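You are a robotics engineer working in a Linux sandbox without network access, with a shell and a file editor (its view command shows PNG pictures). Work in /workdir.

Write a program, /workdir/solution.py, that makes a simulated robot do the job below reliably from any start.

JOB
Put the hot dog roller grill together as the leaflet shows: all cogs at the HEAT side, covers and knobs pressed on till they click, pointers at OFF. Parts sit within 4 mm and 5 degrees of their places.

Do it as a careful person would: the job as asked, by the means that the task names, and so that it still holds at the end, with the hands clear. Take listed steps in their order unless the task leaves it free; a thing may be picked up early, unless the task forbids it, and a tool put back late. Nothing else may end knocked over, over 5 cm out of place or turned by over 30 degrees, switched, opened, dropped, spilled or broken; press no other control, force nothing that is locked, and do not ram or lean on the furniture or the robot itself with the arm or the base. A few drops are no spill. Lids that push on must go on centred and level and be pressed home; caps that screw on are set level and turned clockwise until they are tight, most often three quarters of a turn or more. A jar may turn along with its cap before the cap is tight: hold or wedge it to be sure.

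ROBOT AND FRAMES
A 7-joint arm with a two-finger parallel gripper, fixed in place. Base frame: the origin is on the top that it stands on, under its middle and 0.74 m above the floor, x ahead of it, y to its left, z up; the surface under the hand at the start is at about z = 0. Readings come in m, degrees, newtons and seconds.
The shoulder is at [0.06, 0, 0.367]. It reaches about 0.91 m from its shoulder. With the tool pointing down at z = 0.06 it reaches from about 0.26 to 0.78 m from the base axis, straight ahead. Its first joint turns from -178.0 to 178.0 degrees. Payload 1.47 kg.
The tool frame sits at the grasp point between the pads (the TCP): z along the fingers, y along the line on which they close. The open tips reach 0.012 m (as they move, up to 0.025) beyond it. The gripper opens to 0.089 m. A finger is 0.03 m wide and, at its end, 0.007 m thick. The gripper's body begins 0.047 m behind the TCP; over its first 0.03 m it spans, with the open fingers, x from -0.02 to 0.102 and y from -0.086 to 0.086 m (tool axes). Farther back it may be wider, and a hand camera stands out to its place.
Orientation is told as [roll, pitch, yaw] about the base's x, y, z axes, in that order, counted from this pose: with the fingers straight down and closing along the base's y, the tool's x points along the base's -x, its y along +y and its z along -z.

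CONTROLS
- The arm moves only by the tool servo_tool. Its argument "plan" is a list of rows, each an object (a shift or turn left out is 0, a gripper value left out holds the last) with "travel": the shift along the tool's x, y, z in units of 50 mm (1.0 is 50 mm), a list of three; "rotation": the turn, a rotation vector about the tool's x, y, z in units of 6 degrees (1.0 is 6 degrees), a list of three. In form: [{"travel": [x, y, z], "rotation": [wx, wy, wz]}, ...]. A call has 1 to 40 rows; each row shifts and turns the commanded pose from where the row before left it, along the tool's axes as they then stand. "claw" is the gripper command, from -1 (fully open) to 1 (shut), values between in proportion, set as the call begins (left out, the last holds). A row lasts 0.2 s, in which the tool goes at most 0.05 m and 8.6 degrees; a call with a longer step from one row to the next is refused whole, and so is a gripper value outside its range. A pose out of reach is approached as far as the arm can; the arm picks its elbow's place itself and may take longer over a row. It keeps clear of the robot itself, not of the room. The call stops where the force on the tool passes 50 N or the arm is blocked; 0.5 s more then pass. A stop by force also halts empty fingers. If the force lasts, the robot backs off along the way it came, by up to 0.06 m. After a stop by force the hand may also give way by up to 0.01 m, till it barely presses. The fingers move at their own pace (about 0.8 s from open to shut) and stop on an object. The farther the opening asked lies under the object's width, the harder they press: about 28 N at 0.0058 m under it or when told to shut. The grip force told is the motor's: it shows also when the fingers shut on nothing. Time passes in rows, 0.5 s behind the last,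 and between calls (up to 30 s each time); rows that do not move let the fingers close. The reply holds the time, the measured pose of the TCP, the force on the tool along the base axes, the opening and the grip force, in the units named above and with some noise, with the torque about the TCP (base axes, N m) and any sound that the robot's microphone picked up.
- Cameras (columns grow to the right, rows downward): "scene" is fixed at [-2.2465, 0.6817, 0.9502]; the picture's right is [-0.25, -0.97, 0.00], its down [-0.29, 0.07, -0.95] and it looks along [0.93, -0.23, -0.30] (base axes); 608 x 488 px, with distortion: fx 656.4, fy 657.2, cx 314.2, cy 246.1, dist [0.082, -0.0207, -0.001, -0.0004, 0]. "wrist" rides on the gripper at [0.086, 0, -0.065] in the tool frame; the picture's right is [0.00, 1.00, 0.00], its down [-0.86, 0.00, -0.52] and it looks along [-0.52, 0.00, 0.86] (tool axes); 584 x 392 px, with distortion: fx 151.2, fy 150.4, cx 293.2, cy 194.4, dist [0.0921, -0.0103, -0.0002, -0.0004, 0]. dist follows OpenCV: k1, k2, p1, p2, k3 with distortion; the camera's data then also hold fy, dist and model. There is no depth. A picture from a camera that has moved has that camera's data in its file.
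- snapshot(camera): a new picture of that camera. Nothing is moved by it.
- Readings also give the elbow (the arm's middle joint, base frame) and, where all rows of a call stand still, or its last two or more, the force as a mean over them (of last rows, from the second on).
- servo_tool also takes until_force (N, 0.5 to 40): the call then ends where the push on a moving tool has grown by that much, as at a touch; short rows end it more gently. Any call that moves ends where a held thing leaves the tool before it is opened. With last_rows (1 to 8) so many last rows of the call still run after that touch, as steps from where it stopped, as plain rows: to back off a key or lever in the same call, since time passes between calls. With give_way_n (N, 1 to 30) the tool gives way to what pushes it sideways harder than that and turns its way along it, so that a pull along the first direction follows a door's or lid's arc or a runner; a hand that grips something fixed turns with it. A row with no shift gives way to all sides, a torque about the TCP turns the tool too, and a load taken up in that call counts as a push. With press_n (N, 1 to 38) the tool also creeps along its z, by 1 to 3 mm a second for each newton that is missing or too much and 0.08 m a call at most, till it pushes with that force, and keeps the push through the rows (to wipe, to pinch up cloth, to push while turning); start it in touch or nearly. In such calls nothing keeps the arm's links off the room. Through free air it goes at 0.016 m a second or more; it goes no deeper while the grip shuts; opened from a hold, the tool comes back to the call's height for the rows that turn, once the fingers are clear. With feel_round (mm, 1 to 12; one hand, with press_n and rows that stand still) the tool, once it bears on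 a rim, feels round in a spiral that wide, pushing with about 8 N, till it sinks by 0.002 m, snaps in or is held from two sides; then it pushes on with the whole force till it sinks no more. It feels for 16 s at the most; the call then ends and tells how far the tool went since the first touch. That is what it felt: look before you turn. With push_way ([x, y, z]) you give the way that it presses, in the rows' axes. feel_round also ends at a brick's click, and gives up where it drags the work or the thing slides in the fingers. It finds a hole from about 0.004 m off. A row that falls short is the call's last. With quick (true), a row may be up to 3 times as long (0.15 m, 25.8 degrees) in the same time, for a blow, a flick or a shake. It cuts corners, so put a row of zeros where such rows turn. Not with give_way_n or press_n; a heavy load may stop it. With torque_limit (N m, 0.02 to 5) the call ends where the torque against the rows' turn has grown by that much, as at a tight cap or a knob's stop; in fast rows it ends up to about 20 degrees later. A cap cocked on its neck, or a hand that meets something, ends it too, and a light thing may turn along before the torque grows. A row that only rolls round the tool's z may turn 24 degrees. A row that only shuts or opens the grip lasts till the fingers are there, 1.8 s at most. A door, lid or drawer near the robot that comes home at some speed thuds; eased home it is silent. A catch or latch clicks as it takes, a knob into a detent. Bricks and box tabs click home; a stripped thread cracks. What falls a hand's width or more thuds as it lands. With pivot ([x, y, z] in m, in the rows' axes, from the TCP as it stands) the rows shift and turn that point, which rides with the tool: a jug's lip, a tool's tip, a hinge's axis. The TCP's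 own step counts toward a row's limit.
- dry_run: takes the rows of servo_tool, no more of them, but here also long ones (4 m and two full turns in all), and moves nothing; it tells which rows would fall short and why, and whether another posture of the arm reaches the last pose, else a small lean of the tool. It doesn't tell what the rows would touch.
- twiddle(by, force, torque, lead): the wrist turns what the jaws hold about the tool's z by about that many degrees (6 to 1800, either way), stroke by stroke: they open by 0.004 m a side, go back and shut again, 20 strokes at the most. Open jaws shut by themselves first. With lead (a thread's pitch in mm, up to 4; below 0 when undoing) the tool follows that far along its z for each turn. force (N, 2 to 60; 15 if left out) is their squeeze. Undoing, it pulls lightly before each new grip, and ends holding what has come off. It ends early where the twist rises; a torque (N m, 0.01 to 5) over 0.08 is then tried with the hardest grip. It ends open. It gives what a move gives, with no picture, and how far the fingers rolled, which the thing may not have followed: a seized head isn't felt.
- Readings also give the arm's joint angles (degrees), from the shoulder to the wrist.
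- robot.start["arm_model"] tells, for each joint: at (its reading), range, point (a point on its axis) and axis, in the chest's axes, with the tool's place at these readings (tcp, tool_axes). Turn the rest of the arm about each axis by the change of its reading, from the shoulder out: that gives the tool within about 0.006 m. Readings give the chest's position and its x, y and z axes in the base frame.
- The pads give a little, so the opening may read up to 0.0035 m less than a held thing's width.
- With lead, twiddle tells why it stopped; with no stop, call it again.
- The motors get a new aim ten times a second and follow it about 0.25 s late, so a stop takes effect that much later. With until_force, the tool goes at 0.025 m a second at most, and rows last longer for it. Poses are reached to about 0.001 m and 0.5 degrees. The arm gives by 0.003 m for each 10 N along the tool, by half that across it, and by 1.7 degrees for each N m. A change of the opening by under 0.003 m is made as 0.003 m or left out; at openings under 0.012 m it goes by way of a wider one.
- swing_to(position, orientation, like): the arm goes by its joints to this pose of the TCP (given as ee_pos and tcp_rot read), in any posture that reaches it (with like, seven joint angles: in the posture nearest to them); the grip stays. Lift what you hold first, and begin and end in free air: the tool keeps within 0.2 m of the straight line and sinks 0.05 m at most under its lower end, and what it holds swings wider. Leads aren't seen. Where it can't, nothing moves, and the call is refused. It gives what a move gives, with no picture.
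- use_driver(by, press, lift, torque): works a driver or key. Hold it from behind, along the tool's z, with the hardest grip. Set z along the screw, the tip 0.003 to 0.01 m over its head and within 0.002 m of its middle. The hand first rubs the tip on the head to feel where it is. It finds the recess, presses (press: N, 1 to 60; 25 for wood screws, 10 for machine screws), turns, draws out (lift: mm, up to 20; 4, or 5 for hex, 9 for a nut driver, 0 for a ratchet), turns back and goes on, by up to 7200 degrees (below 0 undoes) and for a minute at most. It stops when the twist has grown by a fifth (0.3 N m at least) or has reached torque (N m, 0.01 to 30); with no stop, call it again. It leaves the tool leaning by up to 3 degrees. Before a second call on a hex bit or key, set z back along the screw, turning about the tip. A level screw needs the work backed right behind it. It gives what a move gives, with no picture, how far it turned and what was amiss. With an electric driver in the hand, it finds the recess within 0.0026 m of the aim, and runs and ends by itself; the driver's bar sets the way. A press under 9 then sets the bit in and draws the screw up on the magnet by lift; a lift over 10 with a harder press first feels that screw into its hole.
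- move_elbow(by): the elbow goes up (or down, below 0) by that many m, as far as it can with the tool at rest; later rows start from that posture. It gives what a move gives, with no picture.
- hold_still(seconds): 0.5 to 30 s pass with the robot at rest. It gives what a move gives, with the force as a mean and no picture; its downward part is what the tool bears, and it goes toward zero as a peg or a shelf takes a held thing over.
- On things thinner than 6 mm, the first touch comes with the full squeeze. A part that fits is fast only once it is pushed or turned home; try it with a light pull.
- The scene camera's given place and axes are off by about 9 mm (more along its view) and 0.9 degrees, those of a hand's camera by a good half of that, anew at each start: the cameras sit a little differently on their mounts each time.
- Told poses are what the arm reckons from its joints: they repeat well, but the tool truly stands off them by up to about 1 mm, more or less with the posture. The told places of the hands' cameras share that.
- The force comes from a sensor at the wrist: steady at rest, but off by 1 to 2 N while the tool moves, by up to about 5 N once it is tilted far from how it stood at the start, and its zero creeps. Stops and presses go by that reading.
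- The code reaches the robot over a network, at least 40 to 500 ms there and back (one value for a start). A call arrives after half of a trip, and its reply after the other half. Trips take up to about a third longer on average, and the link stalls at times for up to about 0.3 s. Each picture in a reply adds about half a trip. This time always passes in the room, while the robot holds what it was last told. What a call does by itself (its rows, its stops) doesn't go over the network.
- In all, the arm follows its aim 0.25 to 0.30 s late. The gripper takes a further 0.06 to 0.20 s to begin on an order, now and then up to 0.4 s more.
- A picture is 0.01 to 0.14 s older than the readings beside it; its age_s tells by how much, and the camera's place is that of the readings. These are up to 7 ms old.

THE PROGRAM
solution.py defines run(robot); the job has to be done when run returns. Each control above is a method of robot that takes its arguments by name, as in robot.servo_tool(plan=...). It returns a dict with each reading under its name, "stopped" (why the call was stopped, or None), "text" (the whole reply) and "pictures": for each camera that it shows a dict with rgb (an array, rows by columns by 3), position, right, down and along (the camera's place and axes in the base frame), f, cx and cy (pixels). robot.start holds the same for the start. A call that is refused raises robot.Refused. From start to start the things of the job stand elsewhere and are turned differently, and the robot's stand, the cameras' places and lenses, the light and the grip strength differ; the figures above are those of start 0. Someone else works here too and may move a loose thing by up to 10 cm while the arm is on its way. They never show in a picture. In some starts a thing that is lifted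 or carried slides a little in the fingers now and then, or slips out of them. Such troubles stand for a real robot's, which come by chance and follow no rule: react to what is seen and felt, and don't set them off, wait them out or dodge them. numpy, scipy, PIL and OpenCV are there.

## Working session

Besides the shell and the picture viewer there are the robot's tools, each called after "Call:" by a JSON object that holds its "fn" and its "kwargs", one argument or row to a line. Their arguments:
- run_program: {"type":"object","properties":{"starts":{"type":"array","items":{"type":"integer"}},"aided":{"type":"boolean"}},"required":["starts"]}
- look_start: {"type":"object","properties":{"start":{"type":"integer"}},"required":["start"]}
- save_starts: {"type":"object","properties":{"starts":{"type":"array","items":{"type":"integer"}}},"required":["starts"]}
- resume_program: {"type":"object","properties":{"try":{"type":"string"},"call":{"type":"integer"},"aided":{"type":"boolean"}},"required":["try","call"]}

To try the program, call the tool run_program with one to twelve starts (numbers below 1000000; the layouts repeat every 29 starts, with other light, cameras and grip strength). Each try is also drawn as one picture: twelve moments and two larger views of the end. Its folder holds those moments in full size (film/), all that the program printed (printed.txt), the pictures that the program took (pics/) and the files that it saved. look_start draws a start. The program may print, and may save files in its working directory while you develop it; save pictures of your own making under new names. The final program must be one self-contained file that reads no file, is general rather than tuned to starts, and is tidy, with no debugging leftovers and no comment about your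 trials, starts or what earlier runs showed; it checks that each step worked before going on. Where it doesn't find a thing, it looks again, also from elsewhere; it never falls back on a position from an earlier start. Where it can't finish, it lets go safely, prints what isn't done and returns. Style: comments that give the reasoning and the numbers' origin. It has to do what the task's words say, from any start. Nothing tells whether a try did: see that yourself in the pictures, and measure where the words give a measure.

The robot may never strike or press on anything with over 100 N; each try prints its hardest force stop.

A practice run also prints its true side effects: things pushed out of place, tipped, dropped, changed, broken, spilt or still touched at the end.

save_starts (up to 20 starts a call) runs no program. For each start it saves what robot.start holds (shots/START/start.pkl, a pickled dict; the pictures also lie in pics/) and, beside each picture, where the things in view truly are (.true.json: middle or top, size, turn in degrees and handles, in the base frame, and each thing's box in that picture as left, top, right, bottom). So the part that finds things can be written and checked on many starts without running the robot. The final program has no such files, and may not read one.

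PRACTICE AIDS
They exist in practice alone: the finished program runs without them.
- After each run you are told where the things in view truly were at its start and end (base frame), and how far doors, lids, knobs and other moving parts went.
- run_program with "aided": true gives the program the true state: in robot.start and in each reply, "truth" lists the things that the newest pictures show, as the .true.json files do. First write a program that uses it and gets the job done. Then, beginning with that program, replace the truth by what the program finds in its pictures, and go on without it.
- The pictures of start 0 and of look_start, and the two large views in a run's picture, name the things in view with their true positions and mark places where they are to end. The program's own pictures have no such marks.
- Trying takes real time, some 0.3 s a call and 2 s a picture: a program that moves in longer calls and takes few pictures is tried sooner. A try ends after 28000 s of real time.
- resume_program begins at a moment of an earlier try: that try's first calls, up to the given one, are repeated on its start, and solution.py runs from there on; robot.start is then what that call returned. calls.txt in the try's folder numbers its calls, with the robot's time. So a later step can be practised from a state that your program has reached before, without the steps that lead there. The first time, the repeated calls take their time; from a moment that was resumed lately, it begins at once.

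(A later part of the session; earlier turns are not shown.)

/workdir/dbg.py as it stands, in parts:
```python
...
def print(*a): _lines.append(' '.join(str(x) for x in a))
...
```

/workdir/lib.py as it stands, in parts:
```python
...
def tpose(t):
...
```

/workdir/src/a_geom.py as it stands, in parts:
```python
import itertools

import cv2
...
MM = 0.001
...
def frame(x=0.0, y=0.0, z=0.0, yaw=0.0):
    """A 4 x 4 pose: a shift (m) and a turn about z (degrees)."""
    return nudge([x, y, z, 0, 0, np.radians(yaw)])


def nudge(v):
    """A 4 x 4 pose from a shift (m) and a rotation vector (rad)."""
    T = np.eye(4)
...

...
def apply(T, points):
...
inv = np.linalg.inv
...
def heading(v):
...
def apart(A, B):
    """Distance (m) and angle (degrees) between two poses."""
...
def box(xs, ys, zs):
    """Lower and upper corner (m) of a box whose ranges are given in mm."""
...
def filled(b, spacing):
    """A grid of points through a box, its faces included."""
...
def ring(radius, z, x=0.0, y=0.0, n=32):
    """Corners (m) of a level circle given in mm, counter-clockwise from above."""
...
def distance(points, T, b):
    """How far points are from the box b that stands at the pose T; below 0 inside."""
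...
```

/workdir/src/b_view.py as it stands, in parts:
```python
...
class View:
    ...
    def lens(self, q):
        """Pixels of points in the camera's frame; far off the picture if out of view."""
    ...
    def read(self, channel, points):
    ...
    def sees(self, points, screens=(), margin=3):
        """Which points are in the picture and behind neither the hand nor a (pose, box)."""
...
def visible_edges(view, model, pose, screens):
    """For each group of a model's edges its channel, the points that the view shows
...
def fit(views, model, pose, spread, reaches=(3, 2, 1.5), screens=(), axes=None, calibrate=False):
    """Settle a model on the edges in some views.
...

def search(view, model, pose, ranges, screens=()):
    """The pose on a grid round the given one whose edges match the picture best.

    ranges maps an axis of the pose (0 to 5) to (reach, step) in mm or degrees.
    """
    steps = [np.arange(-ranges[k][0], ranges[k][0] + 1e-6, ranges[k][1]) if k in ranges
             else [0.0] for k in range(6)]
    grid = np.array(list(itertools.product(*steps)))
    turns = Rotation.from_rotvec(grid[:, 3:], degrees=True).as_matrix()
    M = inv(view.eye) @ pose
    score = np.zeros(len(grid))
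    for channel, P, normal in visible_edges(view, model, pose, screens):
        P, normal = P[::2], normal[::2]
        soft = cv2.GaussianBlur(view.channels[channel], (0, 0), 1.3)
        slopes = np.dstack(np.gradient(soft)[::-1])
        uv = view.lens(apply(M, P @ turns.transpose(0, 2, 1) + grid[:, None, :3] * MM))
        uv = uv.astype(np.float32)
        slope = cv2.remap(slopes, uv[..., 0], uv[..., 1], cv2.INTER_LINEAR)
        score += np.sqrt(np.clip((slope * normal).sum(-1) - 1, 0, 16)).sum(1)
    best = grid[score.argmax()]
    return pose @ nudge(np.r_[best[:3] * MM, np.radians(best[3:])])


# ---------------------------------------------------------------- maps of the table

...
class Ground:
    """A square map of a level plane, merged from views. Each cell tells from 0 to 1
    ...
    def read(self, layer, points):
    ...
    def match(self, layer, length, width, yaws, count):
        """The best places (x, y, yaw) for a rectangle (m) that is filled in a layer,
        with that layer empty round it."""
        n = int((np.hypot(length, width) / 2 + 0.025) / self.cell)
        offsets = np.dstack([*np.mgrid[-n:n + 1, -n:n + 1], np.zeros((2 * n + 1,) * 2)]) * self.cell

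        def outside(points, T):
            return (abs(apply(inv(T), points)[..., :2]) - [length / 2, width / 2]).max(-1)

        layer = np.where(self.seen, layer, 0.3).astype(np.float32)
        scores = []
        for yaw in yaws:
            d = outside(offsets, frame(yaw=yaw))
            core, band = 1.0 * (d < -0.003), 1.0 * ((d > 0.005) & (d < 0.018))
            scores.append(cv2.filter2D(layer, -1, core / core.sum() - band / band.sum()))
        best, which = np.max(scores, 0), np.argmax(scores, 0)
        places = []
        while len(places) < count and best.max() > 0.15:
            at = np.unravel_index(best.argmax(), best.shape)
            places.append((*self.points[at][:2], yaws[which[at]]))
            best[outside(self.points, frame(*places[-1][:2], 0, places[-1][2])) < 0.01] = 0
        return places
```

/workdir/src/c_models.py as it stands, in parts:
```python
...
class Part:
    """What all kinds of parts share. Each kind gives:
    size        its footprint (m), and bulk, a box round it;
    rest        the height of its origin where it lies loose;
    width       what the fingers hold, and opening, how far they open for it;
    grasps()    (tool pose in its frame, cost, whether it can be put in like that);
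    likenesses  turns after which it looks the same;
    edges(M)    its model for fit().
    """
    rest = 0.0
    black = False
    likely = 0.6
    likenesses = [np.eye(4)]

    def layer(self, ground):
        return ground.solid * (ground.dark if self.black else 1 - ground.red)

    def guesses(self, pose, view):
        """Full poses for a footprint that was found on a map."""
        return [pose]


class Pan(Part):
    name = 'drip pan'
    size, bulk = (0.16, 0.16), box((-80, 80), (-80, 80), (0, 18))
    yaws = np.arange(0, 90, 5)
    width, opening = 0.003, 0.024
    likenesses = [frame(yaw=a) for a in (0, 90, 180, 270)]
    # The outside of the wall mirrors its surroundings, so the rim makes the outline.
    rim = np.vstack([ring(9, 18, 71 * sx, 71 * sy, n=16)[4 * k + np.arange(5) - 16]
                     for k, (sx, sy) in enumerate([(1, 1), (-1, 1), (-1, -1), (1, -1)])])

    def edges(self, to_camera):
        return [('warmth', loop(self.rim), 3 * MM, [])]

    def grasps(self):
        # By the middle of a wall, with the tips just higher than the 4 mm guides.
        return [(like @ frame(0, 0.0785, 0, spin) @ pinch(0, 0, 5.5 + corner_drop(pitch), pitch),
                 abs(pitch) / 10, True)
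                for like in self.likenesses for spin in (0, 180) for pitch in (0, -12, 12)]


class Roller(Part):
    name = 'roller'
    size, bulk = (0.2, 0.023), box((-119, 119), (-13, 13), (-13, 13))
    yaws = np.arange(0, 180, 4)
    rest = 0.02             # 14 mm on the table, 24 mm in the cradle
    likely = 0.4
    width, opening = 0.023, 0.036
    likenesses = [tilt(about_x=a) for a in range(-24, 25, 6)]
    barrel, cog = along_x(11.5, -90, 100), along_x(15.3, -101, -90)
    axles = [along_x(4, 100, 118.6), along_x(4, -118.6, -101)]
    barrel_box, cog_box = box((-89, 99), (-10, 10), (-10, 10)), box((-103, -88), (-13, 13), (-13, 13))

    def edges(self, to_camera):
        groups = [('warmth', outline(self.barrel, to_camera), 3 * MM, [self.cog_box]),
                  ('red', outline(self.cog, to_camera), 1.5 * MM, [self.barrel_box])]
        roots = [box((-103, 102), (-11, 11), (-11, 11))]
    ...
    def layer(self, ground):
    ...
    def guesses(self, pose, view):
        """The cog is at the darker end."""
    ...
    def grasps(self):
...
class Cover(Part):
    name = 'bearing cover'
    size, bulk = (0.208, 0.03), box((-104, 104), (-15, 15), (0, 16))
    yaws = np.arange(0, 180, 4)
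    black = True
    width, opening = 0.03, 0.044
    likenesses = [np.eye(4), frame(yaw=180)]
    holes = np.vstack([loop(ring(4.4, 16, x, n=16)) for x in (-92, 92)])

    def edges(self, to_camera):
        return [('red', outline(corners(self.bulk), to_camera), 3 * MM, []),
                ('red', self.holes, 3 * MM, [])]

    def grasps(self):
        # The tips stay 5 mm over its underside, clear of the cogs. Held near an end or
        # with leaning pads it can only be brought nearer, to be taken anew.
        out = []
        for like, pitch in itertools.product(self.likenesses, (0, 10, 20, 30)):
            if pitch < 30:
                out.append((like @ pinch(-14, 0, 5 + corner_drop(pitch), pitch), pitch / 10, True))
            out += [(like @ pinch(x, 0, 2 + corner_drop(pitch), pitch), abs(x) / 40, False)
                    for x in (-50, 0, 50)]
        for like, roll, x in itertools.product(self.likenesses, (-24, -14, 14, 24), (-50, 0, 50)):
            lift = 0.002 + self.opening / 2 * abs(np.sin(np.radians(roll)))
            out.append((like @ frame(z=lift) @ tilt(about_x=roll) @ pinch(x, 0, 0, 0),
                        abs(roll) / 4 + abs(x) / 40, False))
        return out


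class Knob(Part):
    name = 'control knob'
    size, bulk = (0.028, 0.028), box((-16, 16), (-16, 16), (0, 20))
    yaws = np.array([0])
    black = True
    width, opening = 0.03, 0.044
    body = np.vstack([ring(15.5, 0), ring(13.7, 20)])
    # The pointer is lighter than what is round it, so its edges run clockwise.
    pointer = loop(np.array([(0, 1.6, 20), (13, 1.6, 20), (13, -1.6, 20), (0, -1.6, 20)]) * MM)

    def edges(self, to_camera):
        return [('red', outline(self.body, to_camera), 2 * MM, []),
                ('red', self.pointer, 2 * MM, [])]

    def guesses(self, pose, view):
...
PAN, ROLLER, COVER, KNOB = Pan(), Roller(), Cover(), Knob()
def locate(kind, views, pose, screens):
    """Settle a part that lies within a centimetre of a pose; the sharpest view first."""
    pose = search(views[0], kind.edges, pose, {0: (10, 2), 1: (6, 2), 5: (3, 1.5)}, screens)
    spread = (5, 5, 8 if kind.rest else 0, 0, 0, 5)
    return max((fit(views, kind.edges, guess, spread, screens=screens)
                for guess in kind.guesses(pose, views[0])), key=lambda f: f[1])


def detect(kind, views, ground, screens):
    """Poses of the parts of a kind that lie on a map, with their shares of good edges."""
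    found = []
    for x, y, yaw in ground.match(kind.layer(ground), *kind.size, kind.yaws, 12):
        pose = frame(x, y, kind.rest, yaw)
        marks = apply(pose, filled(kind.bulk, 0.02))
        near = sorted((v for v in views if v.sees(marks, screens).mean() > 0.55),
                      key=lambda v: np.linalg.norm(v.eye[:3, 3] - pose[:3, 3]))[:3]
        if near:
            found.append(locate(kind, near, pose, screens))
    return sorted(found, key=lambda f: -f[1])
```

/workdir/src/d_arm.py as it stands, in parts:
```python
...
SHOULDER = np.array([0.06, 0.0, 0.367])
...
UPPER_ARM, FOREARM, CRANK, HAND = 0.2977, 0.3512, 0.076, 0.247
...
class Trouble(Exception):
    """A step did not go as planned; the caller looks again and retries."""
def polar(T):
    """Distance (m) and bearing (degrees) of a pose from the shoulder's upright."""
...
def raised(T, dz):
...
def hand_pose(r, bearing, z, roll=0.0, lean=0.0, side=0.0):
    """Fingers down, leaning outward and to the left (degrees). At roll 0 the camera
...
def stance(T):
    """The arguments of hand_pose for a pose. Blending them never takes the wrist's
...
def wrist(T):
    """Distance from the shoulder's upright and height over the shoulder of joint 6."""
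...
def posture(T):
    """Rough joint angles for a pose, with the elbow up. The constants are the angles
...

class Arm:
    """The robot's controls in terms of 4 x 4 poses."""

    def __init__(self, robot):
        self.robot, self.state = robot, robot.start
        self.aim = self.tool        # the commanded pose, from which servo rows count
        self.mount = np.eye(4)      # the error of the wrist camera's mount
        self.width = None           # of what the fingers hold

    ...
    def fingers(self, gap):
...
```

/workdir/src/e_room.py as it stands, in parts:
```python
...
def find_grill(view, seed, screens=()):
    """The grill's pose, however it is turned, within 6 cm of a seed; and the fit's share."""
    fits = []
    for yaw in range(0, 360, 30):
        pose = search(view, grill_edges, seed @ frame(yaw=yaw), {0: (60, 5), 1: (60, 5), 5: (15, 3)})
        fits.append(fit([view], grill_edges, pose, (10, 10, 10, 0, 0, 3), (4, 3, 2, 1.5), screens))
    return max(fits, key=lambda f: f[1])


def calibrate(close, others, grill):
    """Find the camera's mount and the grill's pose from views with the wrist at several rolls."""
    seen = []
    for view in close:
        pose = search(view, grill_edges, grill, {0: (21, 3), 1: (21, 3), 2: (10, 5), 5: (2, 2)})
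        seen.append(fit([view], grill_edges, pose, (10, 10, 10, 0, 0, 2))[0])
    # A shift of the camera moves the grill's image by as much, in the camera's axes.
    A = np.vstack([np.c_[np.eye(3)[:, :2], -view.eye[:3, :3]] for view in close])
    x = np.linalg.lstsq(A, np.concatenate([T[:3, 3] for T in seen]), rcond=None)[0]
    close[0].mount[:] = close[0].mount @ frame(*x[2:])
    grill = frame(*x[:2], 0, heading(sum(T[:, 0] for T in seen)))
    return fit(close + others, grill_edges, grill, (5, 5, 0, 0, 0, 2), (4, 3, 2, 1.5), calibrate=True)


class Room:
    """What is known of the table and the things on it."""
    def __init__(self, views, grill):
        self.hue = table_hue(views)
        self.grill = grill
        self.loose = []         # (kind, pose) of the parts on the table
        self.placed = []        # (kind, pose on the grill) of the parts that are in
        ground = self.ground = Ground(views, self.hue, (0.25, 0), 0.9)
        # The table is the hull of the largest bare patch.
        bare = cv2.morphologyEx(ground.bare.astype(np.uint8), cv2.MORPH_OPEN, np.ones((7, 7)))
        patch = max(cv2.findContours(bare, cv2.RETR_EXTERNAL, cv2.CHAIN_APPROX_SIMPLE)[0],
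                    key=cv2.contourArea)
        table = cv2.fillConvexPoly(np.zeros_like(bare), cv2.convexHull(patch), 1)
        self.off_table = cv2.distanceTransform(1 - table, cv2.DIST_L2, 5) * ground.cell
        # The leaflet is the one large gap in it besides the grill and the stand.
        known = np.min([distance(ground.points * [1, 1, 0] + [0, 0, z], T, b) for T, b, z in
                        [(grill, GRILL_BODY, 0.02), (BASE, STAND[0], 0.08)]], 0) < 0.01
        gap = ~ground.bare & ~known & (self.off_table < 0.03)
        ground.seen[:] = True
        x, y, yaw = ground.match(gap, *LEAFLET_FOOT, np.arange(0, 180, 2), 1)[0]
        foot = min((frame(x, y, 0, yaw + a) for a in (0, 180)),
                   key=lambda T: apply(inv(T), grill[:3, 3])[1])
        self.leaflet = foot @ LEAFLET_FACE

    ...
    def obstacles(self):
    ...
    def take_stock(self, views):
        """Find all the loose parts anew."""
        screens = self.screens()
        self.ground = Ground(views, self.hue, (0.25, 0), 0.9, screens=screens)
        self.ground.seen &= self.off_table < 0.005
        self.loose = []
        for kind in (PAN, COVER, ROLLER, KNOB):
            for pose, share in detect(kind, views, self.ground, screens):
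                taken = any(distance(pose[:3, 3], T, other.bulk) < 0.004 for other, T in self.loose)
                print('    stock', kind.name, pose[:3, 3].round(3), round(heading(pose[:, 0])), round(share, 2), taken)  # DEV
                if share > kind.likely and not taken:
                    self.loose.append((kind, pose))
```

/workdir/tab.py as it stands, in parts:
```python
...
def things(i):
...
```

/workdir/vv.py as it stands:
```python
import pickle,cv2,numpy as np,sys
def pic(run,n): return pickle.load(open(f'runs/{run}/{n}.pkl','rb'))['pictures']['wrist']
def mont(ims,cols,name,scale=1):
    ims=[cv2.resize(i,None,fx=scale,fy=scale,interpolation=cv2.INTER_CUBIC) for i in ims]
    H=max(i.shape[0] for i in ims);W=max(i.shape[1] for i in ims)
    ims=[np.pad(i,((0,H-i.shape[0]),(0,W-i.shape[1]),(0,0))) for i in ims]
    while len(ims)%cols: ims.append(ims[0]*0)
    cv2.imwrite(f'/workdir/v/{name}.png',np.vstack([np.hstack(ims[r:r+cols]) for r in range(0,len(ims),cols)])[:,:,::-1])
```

```bash
cd /workdir && python3 - <<'E'
def sub(f,a,b):
    s=open(f).read(); assert a in s,(f,a); open(f,'w').write(s.replace(a,b,1))
f='src/e_room.py'
sub(f,'''        # The table is the hull of the largest bare patch.
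        bare = cv2.morphologyEx(ground.bare.astype(np.uint8), cv2.MORPH_OPEN, np.ones((7, 7)))
        patch = max(cv2.findContours(bare, cv2.RETR_EXTERNAL, cv2.CHAIN_APPROX_SIMPLE)[0],
                    key=cv2.contourArea)
        table = cv2.fillConvexPoly(np.zeros_like(bare), cv2.convexHull(patch), 1)
''','''        # The table is the hull of the large bare patches.
        bare = cv2.morphologyEx(ground.bare.astype(np.uint8), cv2.MORPH_OPEN, np.ones((7, 7)))
        patches = [p for p in cv2.findContours(bare, cv2.RETR_EXTERNAL, cv2.CHAIN_APPROX_NONE)[0]
                   if cv2.contourArea(p) * ground.cell ** 2 > 0.03]
        table = cv2.fillConvexPoly(np.zeros_like(bare), cv2.convexHull(np.vstack(patches)), 1)
''')
sub(f,'''            for pose, share in detect(kind, views, self.ground, screens):
                taken = any(distance(pose[:3, 3], T, other.bulk) < 0.004 for other, T in self.loose)
                print('    stock', kind.name, pose[:3, 3].round(3), round(heading(pose[:, 0])), round(share, 2), taken)  # DEV
                if share > kind.likely and not taken:
                    self.loose.append((kind, pose))
''','''            for pose, share in detect(kind, views, self.ground, screens):
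                # Edges of things that are known already can look like another part.
                marks = apply(pose, filled(kind.bulk, 0.01))
                taken = np.mean(np.min([distance(marks, *o) for o in self.obstacles()], 0) < 0.004)
                if share > kind.likely - 0.1 and taken < 0.3: print('    stock', kind.name, pose[:3, 3].round(3), round(heading(pose[:, 0])), round(share, 2), round(taken, 2))  # DEV
                if share > kind.likely and taken < 0.15:
                    self.loose.append((kind, pose))
''')
sub('src/b_view.py','best.max() > 0.15','best.max() > 0.15')
E
python3 t9.py 015_start30 015_start35 015_start41 015_start53 | grep -v "^   [a-z]"
```

```text
015_start30 0.88 [ 0.12669608 -0.09500532] [ 5.7 -1.6  0.7] [-0.3   0.32 -0.35]
    stock drip pan [ 0.168 -0.486  0.   ] 60 0.97 0.0
    stock bearing cover [ 0.363 -0.505  0.   ] 88 1.0 0.0
    stock bearing cover [ 0.435 -0.531  0.   ] 85 0.98 0.0
    stock roller [0.271 0.093 0.024] -14 0.79 0.0
    stock roller [0.292 0.185 0.024] -14 0.76 0.0
    stock roller [0.289 0.136 0.025] -13 0.57 0.0
    stock roller [0.26  0.056 0.028] 173 0.37 0.03
    stock control knob [ 0.39  -0.691  0.   ] -56 0.89 0.0
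    stock control knob [ 0.205 -0.689  0.   ] -152 0.84 0.0
    stock control knob [ 0.343 -0.022  0.   ] -10 0.65 0.0
    stock control knob [0.205 0.226 0.   ] -19 0.52 0.2
 leaflet err [-3. -3.] 1.0 time 8.0
015_start35 0.94 [ 0.05603948 -0.51311475] [-2.9 -3.3 -8.4] [ 0.05  0.31 -0.41]
    stock drip pan [ 0.14  -0.254  0.   ] 78 0.98 0.0
    stock bearing cover [ 0.322 -0.25   0.   ] 64 0.99 0.0
    stock bearing cover [ 0.453 -0.323  0.   ] 113 0.97 0.0
    stock roller [0.301 0.219 0.022] -178 0.81 0.0
    stock roller [0.294 0.408 0.022] 2 0.72 0.0
    stock roller [0.299 0.267 0.023] 2 0.65 0.0
    stock roller [0.296 0.36  0.023] -178 0.63 0.0
    stock roller [0.297 0.323 0.023] 7 0.39 0.04
    stock control knob [ 0.357 -0.467  0.   ] 95 1.0 0.0
    stock control knob [ 0.185 -0.399  0.   ] 34 0.97 0.0
 leaflet err [2. 2.] -0.0 time 7.9
015_start41 0.93 [-0.0097778  -0.04120265] [-0.7 -2.4  9.5] [-0.64  0.14 -0.08]
    stock drip pan [ 0.202 -0.135  0.   ] 7 0.63 0.0
    stock bearing cover [ 0.368 -0.14   0.   ] 73 0.96 0.0
    stock bearing cover [ 0.541 -0.243  0.   ] 3 0.95 0.0
    stock roller [0.241 0.419 0.024] 8 0.71 0.0
    stock roller [0.228 0.511 0.024] 8 0.71 0.0
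    stock roller [0.253 0.325 0.023] -172 0.7 0.0
    stock roller [0.248 0.372 0.024] 8 0.7 0.0
    stock roller [0.233 0.464 0.024] -172 0.68 0.0
    stock control knob [ 0.285 -0.299  0.   ] -54 0.88 0.0
    stock control knob [ 0.103 -0.265  0.   ] -47 0.78 0.0
 leaflet err [ 1. -1.] -0.0 time 8.2
015_start53 0.94 [ 0.04399858 -0.00262285] [1.2 3.5 4.1] [ 0.25 -0.15  0.01]
    stock drip pan [ 0.532 -0.217  0.   ] 56 0.95 0.0
    stock bearing cover [ 0.66  -0.152  0.   ] 138 0.97 0.0
    stock bearing cover [ 0.818 -0.048  0.   ] 139 0.79 0.0
    stock roller [0.264 0.199 0.023] -126 0.68 0.0
    stock roller [0.225 0.227 0.023] 55 0.61 0.0
    stock roller [0.185 0.253 0.022] 54 0.6 0.0
    stock control knob [ 0.679 -0.311  0.   ] -80 0.93 0.0
    stock control knob [ 0.591 -0.353  0.   ] -29 0.88 0.0
 leaflet err [-3. -6.] 1.0 time 7.2
```

View /workdir/v/a.png

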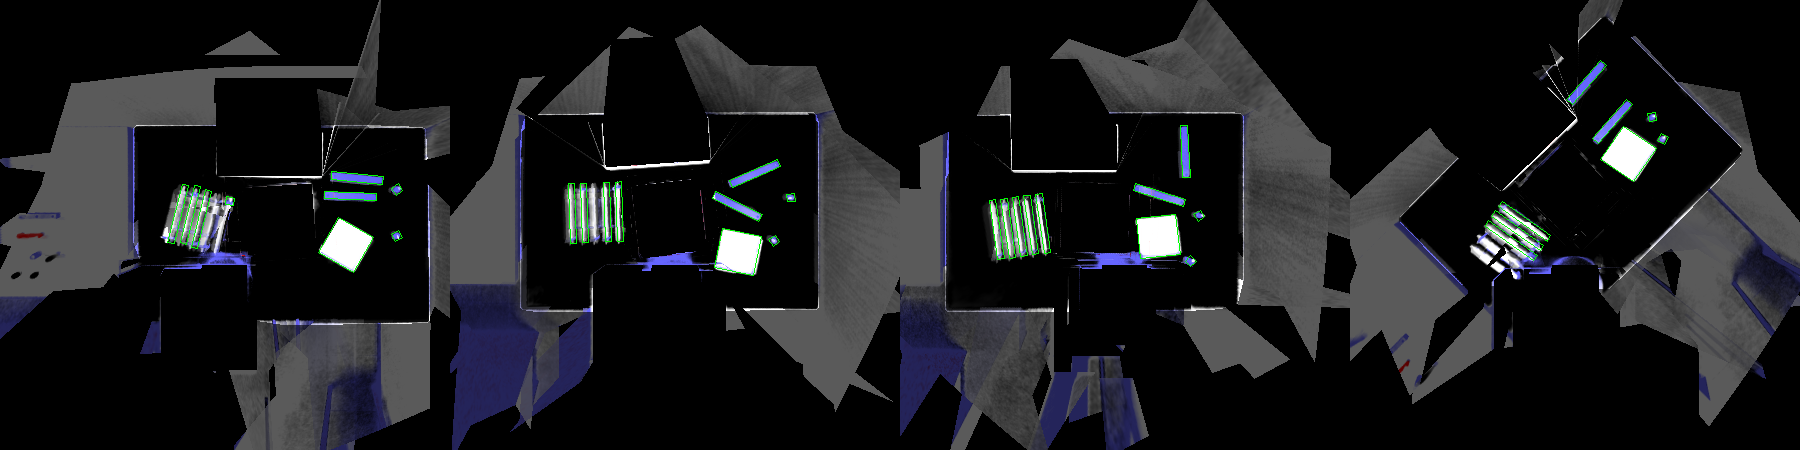

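```bash
cd /workdir && python3 - <<'E'
def sub(f,a,b):
    s=open(f).read(); assert a in s,(f,a); open(f,'w').write(s.replace(a,b,1))
f='src/b_view.py'
s=open(f).read(); i=s.index('def search('); j=s.index('# ---------------------------------------------------------------- maps')
s=s[:i]+'''def search(views, model, pose, ranges, screens=()):
    """The pose on a grid round the given one whose edges match the pictures best.

    ranges maps an axis of the pose (0 to 5) to (reach, step) in mm or degrees.
    """
    steps = [np.arange(-ranges[k][0], ranges[k][0] + 1e-6, ranges[k][1]) if k in ranges
             else [0.0] for k in range(6)]
    grid = np.array(list(itertools.product(*steps)))
    turns = Rotation.from_rotvec(grid[:, 3:], degrees=True).as_matrix()
    score = np.zeros(len(grid))
    for view in views:
        M = inv(view.eye) @ pose
        for channel, P, normal in visible_edges(view, model, pose, screens):
            P, normal = P[::2], normal[::2]
            soft = cv2.GaussianBlur(view.channels[channel], (0, 0), 1.3)
            slopes = np.dstack(np.gradient(soft)[::-1])
            uv = view.lens(apply(M, P @ turns.transpose(0, 2, 1) + grid[:, None, :3] * MM))
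            uv = uv.astype(np.float32)
            slope = cv2.remap(slopes, uv[..., 0], uv[..., 1], cv2.INTER_LINEAR)
            score += np.sqrt(np.clip((slope * normal).sum(-1) - 1, 0, 16)).sum(1)
    best = grid[score.argmax()]
    return pose @ nudge(np.r_[best[:3] * MM, np.radians(best[3:])])


'''+s[j:]
open(f,'w').write(s)
f='src/e_room.py'
sub(f,'search(view, grill_edges, seed','search([view], grill_edges, seed')
sub(f,'search(view, grill_edges, grill','search([view], grill_edges, grill')
sub(f,'''        self.ground = Ground(views, self.hue, (0.25, 0), 0.9, screens=screens)
        self.ground.seen &= self.off_table < 0.005
        self.loose = []
        for kind in (PAN, COVER, ROLLER, KNOB):
            for pose, share in detect(kind, views, self.ground, screens):''','''        self.ground, higher = (Ground(views, self.hue, (0.25, 0), 0.9, z, screens=screens)
                               for z in (0.014, 0.022))
        self.loose = []
        for kind in (PAN, COVER, ROLLER, KNOB):
            ground = higher if kind.rest else self.ground
            ground.seen &= self.off_table < 0.005
            for pose, share in detect(kind, views, ground, screens):''')
f='src/c_models.py'
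sub(f,'''    pose = search(views[0], kind.edges, pose, {0: (10, 2), 1: (6, 2), 5: (3, 1.5)}, screens)
    spread = (5, 5, 8 if kind.rest else 0, 0, 0, 5)
    return max((fit(views, kind.edges, guess, spread, screens=screens)
                for guess in kind.guesses(pose, views[0])), key=lambda f: f[1])''','''    fits = []
    for guess in kind.guesses(pose, views, screens):
        guess = search(views, kind.edges, guess, kind.ranges, screens)
        fits.append(fit(views, kind.edges, guess, (5, 5, 8 if kind.rest else 0, 0, 0, 5), screens=screens))
    return max(fits, key=lambda f: f[1])''')
sub(f,'''    def guesses(self, pose, view):
        """Full poses for a footprint that was found on a map."""''','''    def guesses(self, pose, views, screens):
        """Full poses for a footprint that was found on a map."""''')
sub(f,'''    def guesses(self, pose, view):
        """The cog is at the darker end."""
        ends = [view.read('red', apply(pose, ring(4, 10, x, n=8))).mean() for x in (-95, 95)]
        return [pose @ frame(yaw=a) for a in ((0, 180) if ends[0] < ends[1] else (180, 0))]''','''    def guesses(self, pose, views, screens):
        return [pose, pose @ frame(yaw=180)]''')
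sub(f,'''    def guesses(self, pose, view):
        """The pointer lies along the lightest ray on the top."""
        rays = np.array([ring(r, 20, n=72) for r in (5, 7, 9, 11)])
        return [pose @ frame(yaw=5 * view.read('red', apply(pose, rays)).mean(0).argmax())]''','''    def guesses(self, pose, views, screens):
        """The pointer lies along the lightest ray on the top."""
        pose = search(views, self.edges, pose, {0: (10, 1.5), 1: (10, 1.5)}, screens)
        rays = apply(pose, [ring(r, 20, n=120) for r in (5, 7, 9, 11)])
        light = sum(v.read('red', rays).mean(0) for v in views if v.sees(rays, screens).all())
        return [pose @ frame(yaw=3 * np.argmax(light))]''')
sub(f,"    likely = 0.6\n","    likely = 0.6\n    ranges = {0: (10, 2), 1: (8, 2), 5: (3, 1.5)}\n")
sub(f,"    likely = 0.4\n","    likely = 0.4\n    ranges = {0: (15, 2.5), 1: (8, 2), 2: (5, 5), 5: (4, 2)}\n")
sub(f,"    yaws = np.array([0])\n","    yaws = np.array([0])\n    ranges = {}\n    likely = 0.7\n")
E
python3 t9.py 015_start30 015_start35 015_start41 015_start53 | grep -v "stock"
```

```text
015_start30 0.88 [ 0.12669608 -0.09500532] [ 5.7 -1.6  0.7] [-0.3   0.32 -0.35]
 leaflet err [-3. -3.] 1.0 time 11.2
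   drip pan [-1.9  1.3  0. ] 179.8
   bearing cover [ 1.3 -2.3  0. ] 0.6
   bearing cover [ 0.8 -2.2  0. ] 0.6
   roller [0.6 0.4 0.5] 0.4
   roller [-0.7 -0.   1.1] 0.5
   roller [ 0.2 -0.2  0. ] 0.2
   roller [ 0.8 -0.6  0.6] 0.3
   roller [-0.7 -0.3 -0. ] 0.5
   control knob [1.4 2.6 0. ] 5.0
   control knob [-3.2 -0.   0. ] 2.2
015_start35 0.94 [ 0.05603948 -0.51311475] [-2.9 -3.3 -8.4] [ 0.05  0.31 -0.41]
 leaflet err [2. 2.] -0.0 time 10.8
   drip pan [0.3 0.7 0. ] -179.5
   bearing cover [-0.4 -0.1  0. ] 0.0
   bearing cover [-1.2  0.4  0. ] 0.3
   roller [ 0.9  0.5 -1.6] -0.0
   roller [ 0.1 -1.1 -1.7] -0.0
   roller [-0.2 -0.9 -1.3] 0.0
   roller [-0.6 -0.5 -1.3] 0.1
   roller [ 0.2  1.  -1.5] 0.1
   control knob [-1.  -0.3  0. ] 5.7
   control knob [-0.9 -0.3  0. ] -13.0
015_start41 0.93 [-0.0097778  -0.04120265] [-0.7 -2.4  9.5] [-0.64  0.14 -0.08]
 leaflet err [ 1. -1.] -0.0 time 10.4
   drip pan [-0.1 -2.   0. ] -90.5
   bearing cover [ 0.6 -0.6  0. ] -0.3
   bearing cover [-0.9  0.3  0. ] 179.6
   roller [ 2.2 -0.5 -0.3] 0.1
   roller [ 2.4 -0.9  0.1] 0.0
   roller [ 2.2  0.1 -0.1] 0.2
   roller [-0.3 -0.4 -0.5] 0.2
   roller [-0.3 -0.6 -1.6] 0.0
   roller [318.6 758.5  -8. ] -9.0
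   roller [428.9 552.9  -5.5] 82.3
   control knob [ 2.  -0.2  0. ] 7.9
   control knob [ 0.2 -1.4  0. ] -14.4
015_start53 0.94 [ 0.04399858 -0.00262285] [1.2 3.5 4.1] [ 0.25 -0.15  0.01]
 leaflet err [-3. -6.] 1.0 time 10.3
   drip pan [-1.7  0.1  0. ] 89.5
   bearing cover [2.  0.3 0. ] -0.5
   bearing cover [-1.8 -0.9  0. ] -179.8
   roller [ 0.7 -2.2 -0.7] -0.8
   roller [-0.1  2.4 -0.7] -0.4
   roller [-2.1  3.3 -1. ] -0.7
   control knob [-0.9 -0.8  0. ] 10.6
   control knob [-0.6 -0.2  0. ] 16.4
```

```bash
cd /workdir && python3 - <<'E'
def sub(f,a,b):
    s=open(f).read(); assert a in s,(f,a); open(f,'w').write(s.replace(a,b,1))
f='src/c_models.py'
sub(f,'''    found = []
    for x, y, yaw in ground.match(kind.layer(ground), *kind.size, kind.yaws, 12):''','''    found, layer = [], kind.layer(ground)
    core = filled(np.outer([-0.3, 0.3], [*kind.size, 0]), 0.005)
    for x, y, yaw in ground.match(layer, *kind.size, kind.yaws, 12):''')
sub(f,'''        if near:
            found.append(locate(kind, near, pose, screens))
''','''        if near:
            pose, share = locate(kind, near, pose, screens)
            if ground.read(layer, apply(pose, core)).mean() > 0.5:
                found.append((pose, share))
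''')
# how each kind is handled
sub(f,"    width, opening = 0.003, 0.024\n","    width, opening, release = 0.003, 0.024, 0.014\n    hover, seated, clicks = 0.015, 0.003, False\n    slide = (3, 0.5, 2, 1.5, 2, 0.5)\n")
sub(f,"    width, opening = 0.023, 0.036\n","    width, opening, release = 0.023, 0.036, 0.028\n    hover, seated, clicks = 0.034, 0.008, False\n    slide = (2, 0, 0, 0, 0, 0)\n")
sub(f,"    width, opening = 0.03, 0.044\n    likenesses","    width, opening, release = 0.03, 0.044, 0.04\n    hover, seated, clicks = 0.018, 0.005, True\n    slide = (3, 0.3, 3, 0, 2, 0.3)\n    likenesses")
sub(f,"    width, opening = 0.03, 0.044\n    body","    width, opening, release = 0.03, 0.044, 0.04\n    hover, seated, clicks = 0.02, 0.006, True\n    slide = (0.7, 0.2, 3, 0, 1, 1.5)\n    body")
E
cat > src/f_plan.py <<'E'


# ---------------------------------------------------------------- planning

CARRY = 0.175       # at this height of the TCP a held part clears the grill by 2 cm


@functools.cache
def hand_points(gap):
    """Points (tool frame) through the hand, 4 mm to spare but for the fingers. Their
    last 8 mm are left out, which come close to what a part lies on by design."""
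    half = gap / 2 / MM
    boxes = [box((-40, 40), (-58, 58), (-200, -43)),                    # body
             box((66, 116), (-21, 21), (-104, -54)),                    # camera
             box((-62, -33), (-22, 22), (-126, -80)),                   # its plug
             box((-16, 16), (-57 - 0.76 * half, 57 + 0.76 * half), (-75, -31))]     # knuckles
    for s in (-1, 1):
        boxes += [box((-15, 15), (s * half, s * (half + 8)), (-5, 17)),
                  box((-16, 16), (s * half, s * (half + 16)), (-35, -5))]
    return np.vstack([filled(b, 0.02) for b in boxes])


def strain(T):
    """A cost for how near a pose is to the arm's limits; infinite beyond them."""
    roll, lean, side = stance(T)[3:]
    out, up = wrist(T)
    # Margins in cm to the stretched arm, and to the folded one (found by dry runs).
    margins = 100 * np.array([0.643 - np.hypot(out, up), out - 0.105])
    if abs(roll) > 160 or margins.min() < 0:
        return np.inf
    return 2 * (roll / 160) ** 4 + abs(side) / 15 + np.sum(np.maximum(2.5 - margins, 0) ** 2) / 2


def crowding(room, poses, points, margin, but=None):
    """A cost for how far within a margin the points that ride with the tool, and the
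    forearm, come to things in any of some poses; infinite if they touch."""
    moved = np.vstack([apply(T, points) for T in poses])
    gaps = [distance(moved, T, b).min() for T, b in room.obstacles() if T is not but]
    gaps.append(distance(np.vstack([forearm(T) for T in poses]),
                         room.leaflet, LEAFLET_BOX).min() - 0.055)
    if min(gaps) < 0:
        return np.inf
    # Walls stand right behind some of the table's edges.
    overhang = room.ground.read(room.off_table, moved).max()
    return 4 * np.sum(np.maximum(1 - np.array(gaps) / margin, 0) ** 2) + 60 * overhang


def stand(room, T, gap, but=None):
    """The cost of going down to a tool pose and working there."""
    cost = strain(T)
    if cost == np.inf:
        return cost
    return cost + crowding(room, [raised(T, dz) for dz in (0, 0.04, 0.08, 0.12)],
                           hand_points(gap), 0.015, but)


def ways_in(room, kind, goal):
    """For each grasp that can put a part at its goal: (cost, grasp, the part's pose there)."""
    ways = []
    for grasp, cost, final in kind.grasps():
        if final:
            more, k = min((stand(room, room.grill @ goal @ like @ grasp, kind.release), k)
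                          for k, like in enumerate(kind.likenesses))
            if more < np.inf:
                ways.append((cost + more, grasp, goal @ kind.likenesses[k]))
    return ways


def best_way(room, kind, pose, ways):
    """The cheapest of some ways for a part that lies at a pose, with the pick's cost added."""
    return min([(cost + stand(room, pose @ grasp, kind.opening, pose), grasp, end)
                for cost, grasp, end in ways], key=lambda w: w[0], default=(np.inf, None, None))


def free_spots(room, kind, pose):
    """Poses on bare table in easy reach with room for the fingers, the nearest first."""
    spots = [frame(*hand_pose(r, bearing, 0)[:2, 3], kind.rest, yaw)
             for r in np.arange(0.3, 0.66, 0.05) for bearing in range(-110, 111, 5)
             for yaw in range(0, 360, 30)]
    patch = filled(kind.bulk * [1, 1, 0] + np.outer([-1, 1], [0.025, 0.025, 0]), 0.01)
    bare = room.ground.bare.astype(np.float32)
    for spot in sorted(spots, key=lambda T: apart(T, pose)[0]):
        if room.ground.read(bare, apply(spot, patch)).min() > 0.9:
            yield spot


def way_round(room, kind, pose, ways):
    """For a part that can't go in as it lies: a grasp, and a spot from which it can."""
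    picks = sorted(((cost + stand(room, pose @ grasp, kind.opening, pose), grasp)
                    for grasp, cost, _ in kind.grasps()), key=lambda p: p[0])
    picks = [grasp for cost, grasp in picks if cost < min(picks[0][0] + 2, 1e9)]
    for bound in (4, np.inf):
        for spot in free_spots(room, kind, pose) if picks and ways else ():
            grasp = next((g for g in picks if stand(room, spot @ g, kind.opening, pose) < bound), None)
            if grasp is not None and (best_way(room, kind, spot, ways)[0]
                                      < min(w[0] for w in ways) + bound):
                return grasp, spot
    raise Trouble(f'there is no way to bring the {kind.name} in')


def sweep(A, B):
    """Poses along the way that Arm.glide takes."""
    a, b = stance(A), stance(B)
    n = int(max(abs(b - a) / [0.02, 3, 0.02, 10, 10, 10])) + 2
    return [hand_pose(*s) for s in np.linspace(a, b, n)]


def route(room, A, B, points):
    """Waypoints through free air between two poses at carrying height or above: the
    direct way if it is free, else by way of an arc nearer to the robot or higher up."""
    routes = [(0, [B])]
    for r, z in itertools.product((0.45, 0.36, 0.28), (CARRY, 0.24, 0.34)):
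        arc = [hand_pose(r, s[1], z, s[3]) for s in (stance(A), stance(B))]
        routes.append((0.5 + 10 * (z - CARRY), arc + [B]))
    best, least = None, np.inf
    for cost, way in routes:
        if cost < least:
            poses = [T for pair in zip([A] + way, way) for T in sweep(*pair)]
            cost += crowding(room, poses, points, 0.025) + 100 * np.mean([strain(T) == np.inf for T in poses])
            if cost < least:
                best, least = way, cost
    if best is None:
        raise Trouble('the way is blocked')
    return best
E
python3 - <<'E'
def sub(f,a,b):
    s=open(f).read(); assert a in s,(f,a); open(f,'w').write(s.replace(a,b,1))
sub('/workdir/src/a_geom.py','import itertools\n','import functools\nimport itertools\n')
sub('/workdir/src/d_arm.py','''class Arm:''','''def forearm(T):
    """Points along the middle of the links from the elbow to the hand."""
    bearing, upper = np.radians(posture(T)[:2] + [0, 10.2])
    elbow = SHOULDER + UPPER_ARM * np.array(
        [np.sin(upper) * np.cos(bearing), np.sin(upper) * np.sin(bearing), np.cos(upper)])
    return np.linspace(elbow, T[:3, 3] - HAND * T[:3, 2], 12)


class Arm:''')
E
cat > tp.py <<'E'
from lib import *
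from tab import things
import time
STEPS=[(PAN,frame(0,.03,.05))]+[(ROLLER,frame(0,y*MM,.086)) for y in (102,66,30,-6,-42)]+[(COVER,frame(x,.03,.1,90)) for x in (-.12,.12)]+[(KNOB,frame(x,-.108,.0504,90)) for x in (-.085,.085)]
class FakeGround(Ground):
    def __init__(s,T):
        s.cell=0.004; s.origin=np.array([0.25,0])-0.9; a=np.arange(-0.9,0.9,0.004); x,y=np.meshgrid(0.25+a,a,indexing='ij'); s.points=np.dstack([x,y,0*x+0.01])
        s.bare=np.ones(x.shape,bool)
        for t in T:
            h=np.array(t['size'])/2; s.bare&=distance(s.points,frame(*t['centre'][:2],0.01,t['yaw']),np.array([-h,h]))>0
        s.bare&=distance(s.points,frame(z=-0.07),STAND[0])>0
def fakeroom(T):
    room=Room.__new__(Room); room.ground=FakeGround(T); room.off_table=np.zeros(room.ground.bare.shape)
    g=[t for t in T if t['name']=='roller grill'][0]; room.grill=frame(*g['centre'][:2],0,g['yaw'])
    l=[t for t in T if t['name']=='grill leaflet']
    room.leaflet=(frame(*l[0]['centre'][:2],0,l[0]['yaw']) if l else room.grill@frame(0,0.28))@LEAFLET_FACE
    room.loose=[tpose(t) for t in T if tpose(t)[0]]; room.placed=[]
    return room
if __name__=='__main__':
  for i in map(int,sys.argv[1:]):
    T=things(i)
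    if not any(t['name']=='roller grill' for t in T): print(i,'no grill'); continue
    room=fakeroom(T); s=f'{i}:'; t0=time.time()
    for kind,goal in STEPS:
        ways=ways_in(room,kind,goal)
        c=[(best_way(room,kind,p,ways),p) for k,p in room.loose if k is kind]
        if not c: s+=f' [{kind.name[-4:]} none {len(ways)}]'; room.placed.append((kind,goal)); continue
        (cost,g,end),p=min(c,key=lambda w:w[0][0])
        if cost==np.inf:
            try: g,spot=way_round(room,kind,p,ways); s+=f' [{kind.name[-4:]} PARK {stance(p@g)[[0,4,5]].round(2)} {polar(spot)[0]:.2f}]'; B=spot@g; end=goal
            except Trouble as e: s+=f' [{kind.name[-4:]} FAIL {len(ways)}]'; room.loose=[l for l in room.loose if l[1] is not p]; continue
        else: s+=f' {cost:.1f}'; B=room.grill@end@g
        room.loose=[l for l in room.loose if l[1] is not p]
        A=p@g; pts=np.vstack([hand_points(kind.width),apply(inv(g),filled(kind.bulk,0.02))])
        try: w=route(room,raised(A,CARRY-A[2,3]),raised(B,CARRY-B[2,3]),pts); s+='' if len(w)==1 else f'(r{polar(w[0])[0]:.2f}z{w[0][2,3]:.2f})'
        except Trouble: s+='(BLOCKED)'
        room.placed.append((kind,end))
    print(s,f'{time.time()-t0:.0f}s',flush=True)
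E
export OMP_NUM_THREADS=1; (python3 tp.py $(seq 0 14) > /tmp/a.txt 2>&1 & python3 tp.py $(seq 15 28) > /tmp/b.txt 2>&1; wait); cat /tmp/a.txt /tmp/b.txt
```

```text
0: 0.0 0.7 4.9 4.8 4.4 7.9 1.3 [over PARK [  0.77  20.57 -21.84] 0.60] 1.9 1.8 14s
1: 0.0 0.6 5.1 4.5 4.6 5.8 0.1 0.1 10.0 3.3 12s
2: 0.1 0.6 5.0 4.9 4.6 5.0(r0.36z0.17) 0.2 2.0 1.9 4.3 12s
3: 0.0 0.6 4.9 4.3 4.6 4.7 0.1 4.7 3.3 2.9 13s
4: 0.1 0.9 4.3 5.0 5.6 4.3 0.2(r0.36z0.17) 0.2 2.0(r0.36z0.17) [knob FAIL 0] 12s
5: 0.1 0.8 4.1(r0.36z0.17) 4.3 4.9 4.5 0.2(r0.36z0.17) 0.2 13.5 1.7 12s
6: 0.2 0.8 4.2 4.9 4.2 11.6(r0.36z0.17) 0.1(r0.36z0.17) 0.2 [knob FAIL 0] 24.3 11s
7: 0.0 0.6 4.9 4.4 4.7 4.7 0.1 [over PARK [ 0.78 23.53  4.73] 0.65](BLOCKED) 1.8 4.3 14s
8: 0.1 0.6 4.6 4.3 4.8 5.5 0.2 0.2 7.6 [knob none 72] 10s
9: 0.1 0.7 4.7 5.3 4.0 12.5(r0.36z0.24) 0.1 0.1 [knob FAIL 0] 3.2 12s
10: 0.0 0.5 5.0 4.8 4.5 8.9 0.1 [over PARK [ 0.78 23.24  6.  ] 0.65] 2.0 2.4 15s
11: 0.1 1.8 4.8 5.0 4.7 5.0 0.6 0.3 2.0 2.1 13s
12: 0.1 1.0 4.7(r0.45z0.17) 4.8 6.1 5.5 0.2(r0.36z0.17) 0.3 1.8 [knob none 0] 11s
13: 0.1 1.1 4.8 5.2 4.7 8.1(r0.45z0.17) 0.2 0.2 1.6 7.7 12s
14: 0.2(r0.36z0.17) 0.8 4.6 4.8 5.0 4.3 0.2 0.2 1.7 [knob none 56] 13s
15: 0.2 0.8 4.6 5.2 4.9 4.9 0.2(r0.36z0.17) 0.2 2.4 2.2 13s
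16: 0.3(r0.36z0.17) 0.9 4.4 4.8 4.5 4.2 0.4 0.3 2.0 [knob none 16] 12s
17: 0.1 0.9 4.2(r0.45z0.17) 4.6 6.7 6.3(r0.36z0.17) 0.2 0.2 2.4 8.4 11s
18: 0.1 0.8 4.4 4.4 4.9 3.7 0.2(r0.36z0.17) 0.2 1.9 3.4 14s
19: 0.1 1.0 4.4(r0.45z0.17) 4.7 4.8 6.9 0.3 0.3 1.5 10.3 12s
20: 0.0 0.6 4.9 4.4 4.6 4.7 0.1 1.1 3.8 1.6 12s
21: 0.0 0.6 5.0 4.6 4.7 5.1 0.1 [over PARK [ 0.8  29.92 -2.16] 0.65] 1.9 [knob none 78] 12s
22: 0.1 0.1(r0.36z0.17) 4.9 5.2 3.7(r0.36z0.17) [ller FAIL 12] 0.1 2.3 5.3 2.2 13s
23: 0.1 0.7 4.8(r0.36z0.17) 4.5 4.1 4.8 0.2 [over PARK [ 0.74 15.36 12.8 ] 0.65] 2.0 1.4 13s
24: [ pan FAIL 24] 0.7 4.9 4.5 5.7 5.0 [over FAIL 6] [over FAIL 6] [knob FAIL 133] [knob FAIL 102] 13s
25: 0.0 0.8 4.9 4.6 4.6 4.4 0.1 [over PARK [  0.76  15.26 -12.92] 0.65] 2.5 7.3 14s
26: 0.0 0.6 4.8 4.3 4.9 4.3 0.1 0.2 [knob FAIL 0] 9.8 13s
27: 0.0 0.7 5.0 5.1 4.4 4.7(r0.28z0.17) 0.3 0.1 9.3 1.4 12s
28: 0.0 0.7 5.0 4.6 4.6 [ller FAIL 30] 1.0 [over PARK [ 0.7   8.66 -4.99] 0.55] 2.2 5.8 13s
```

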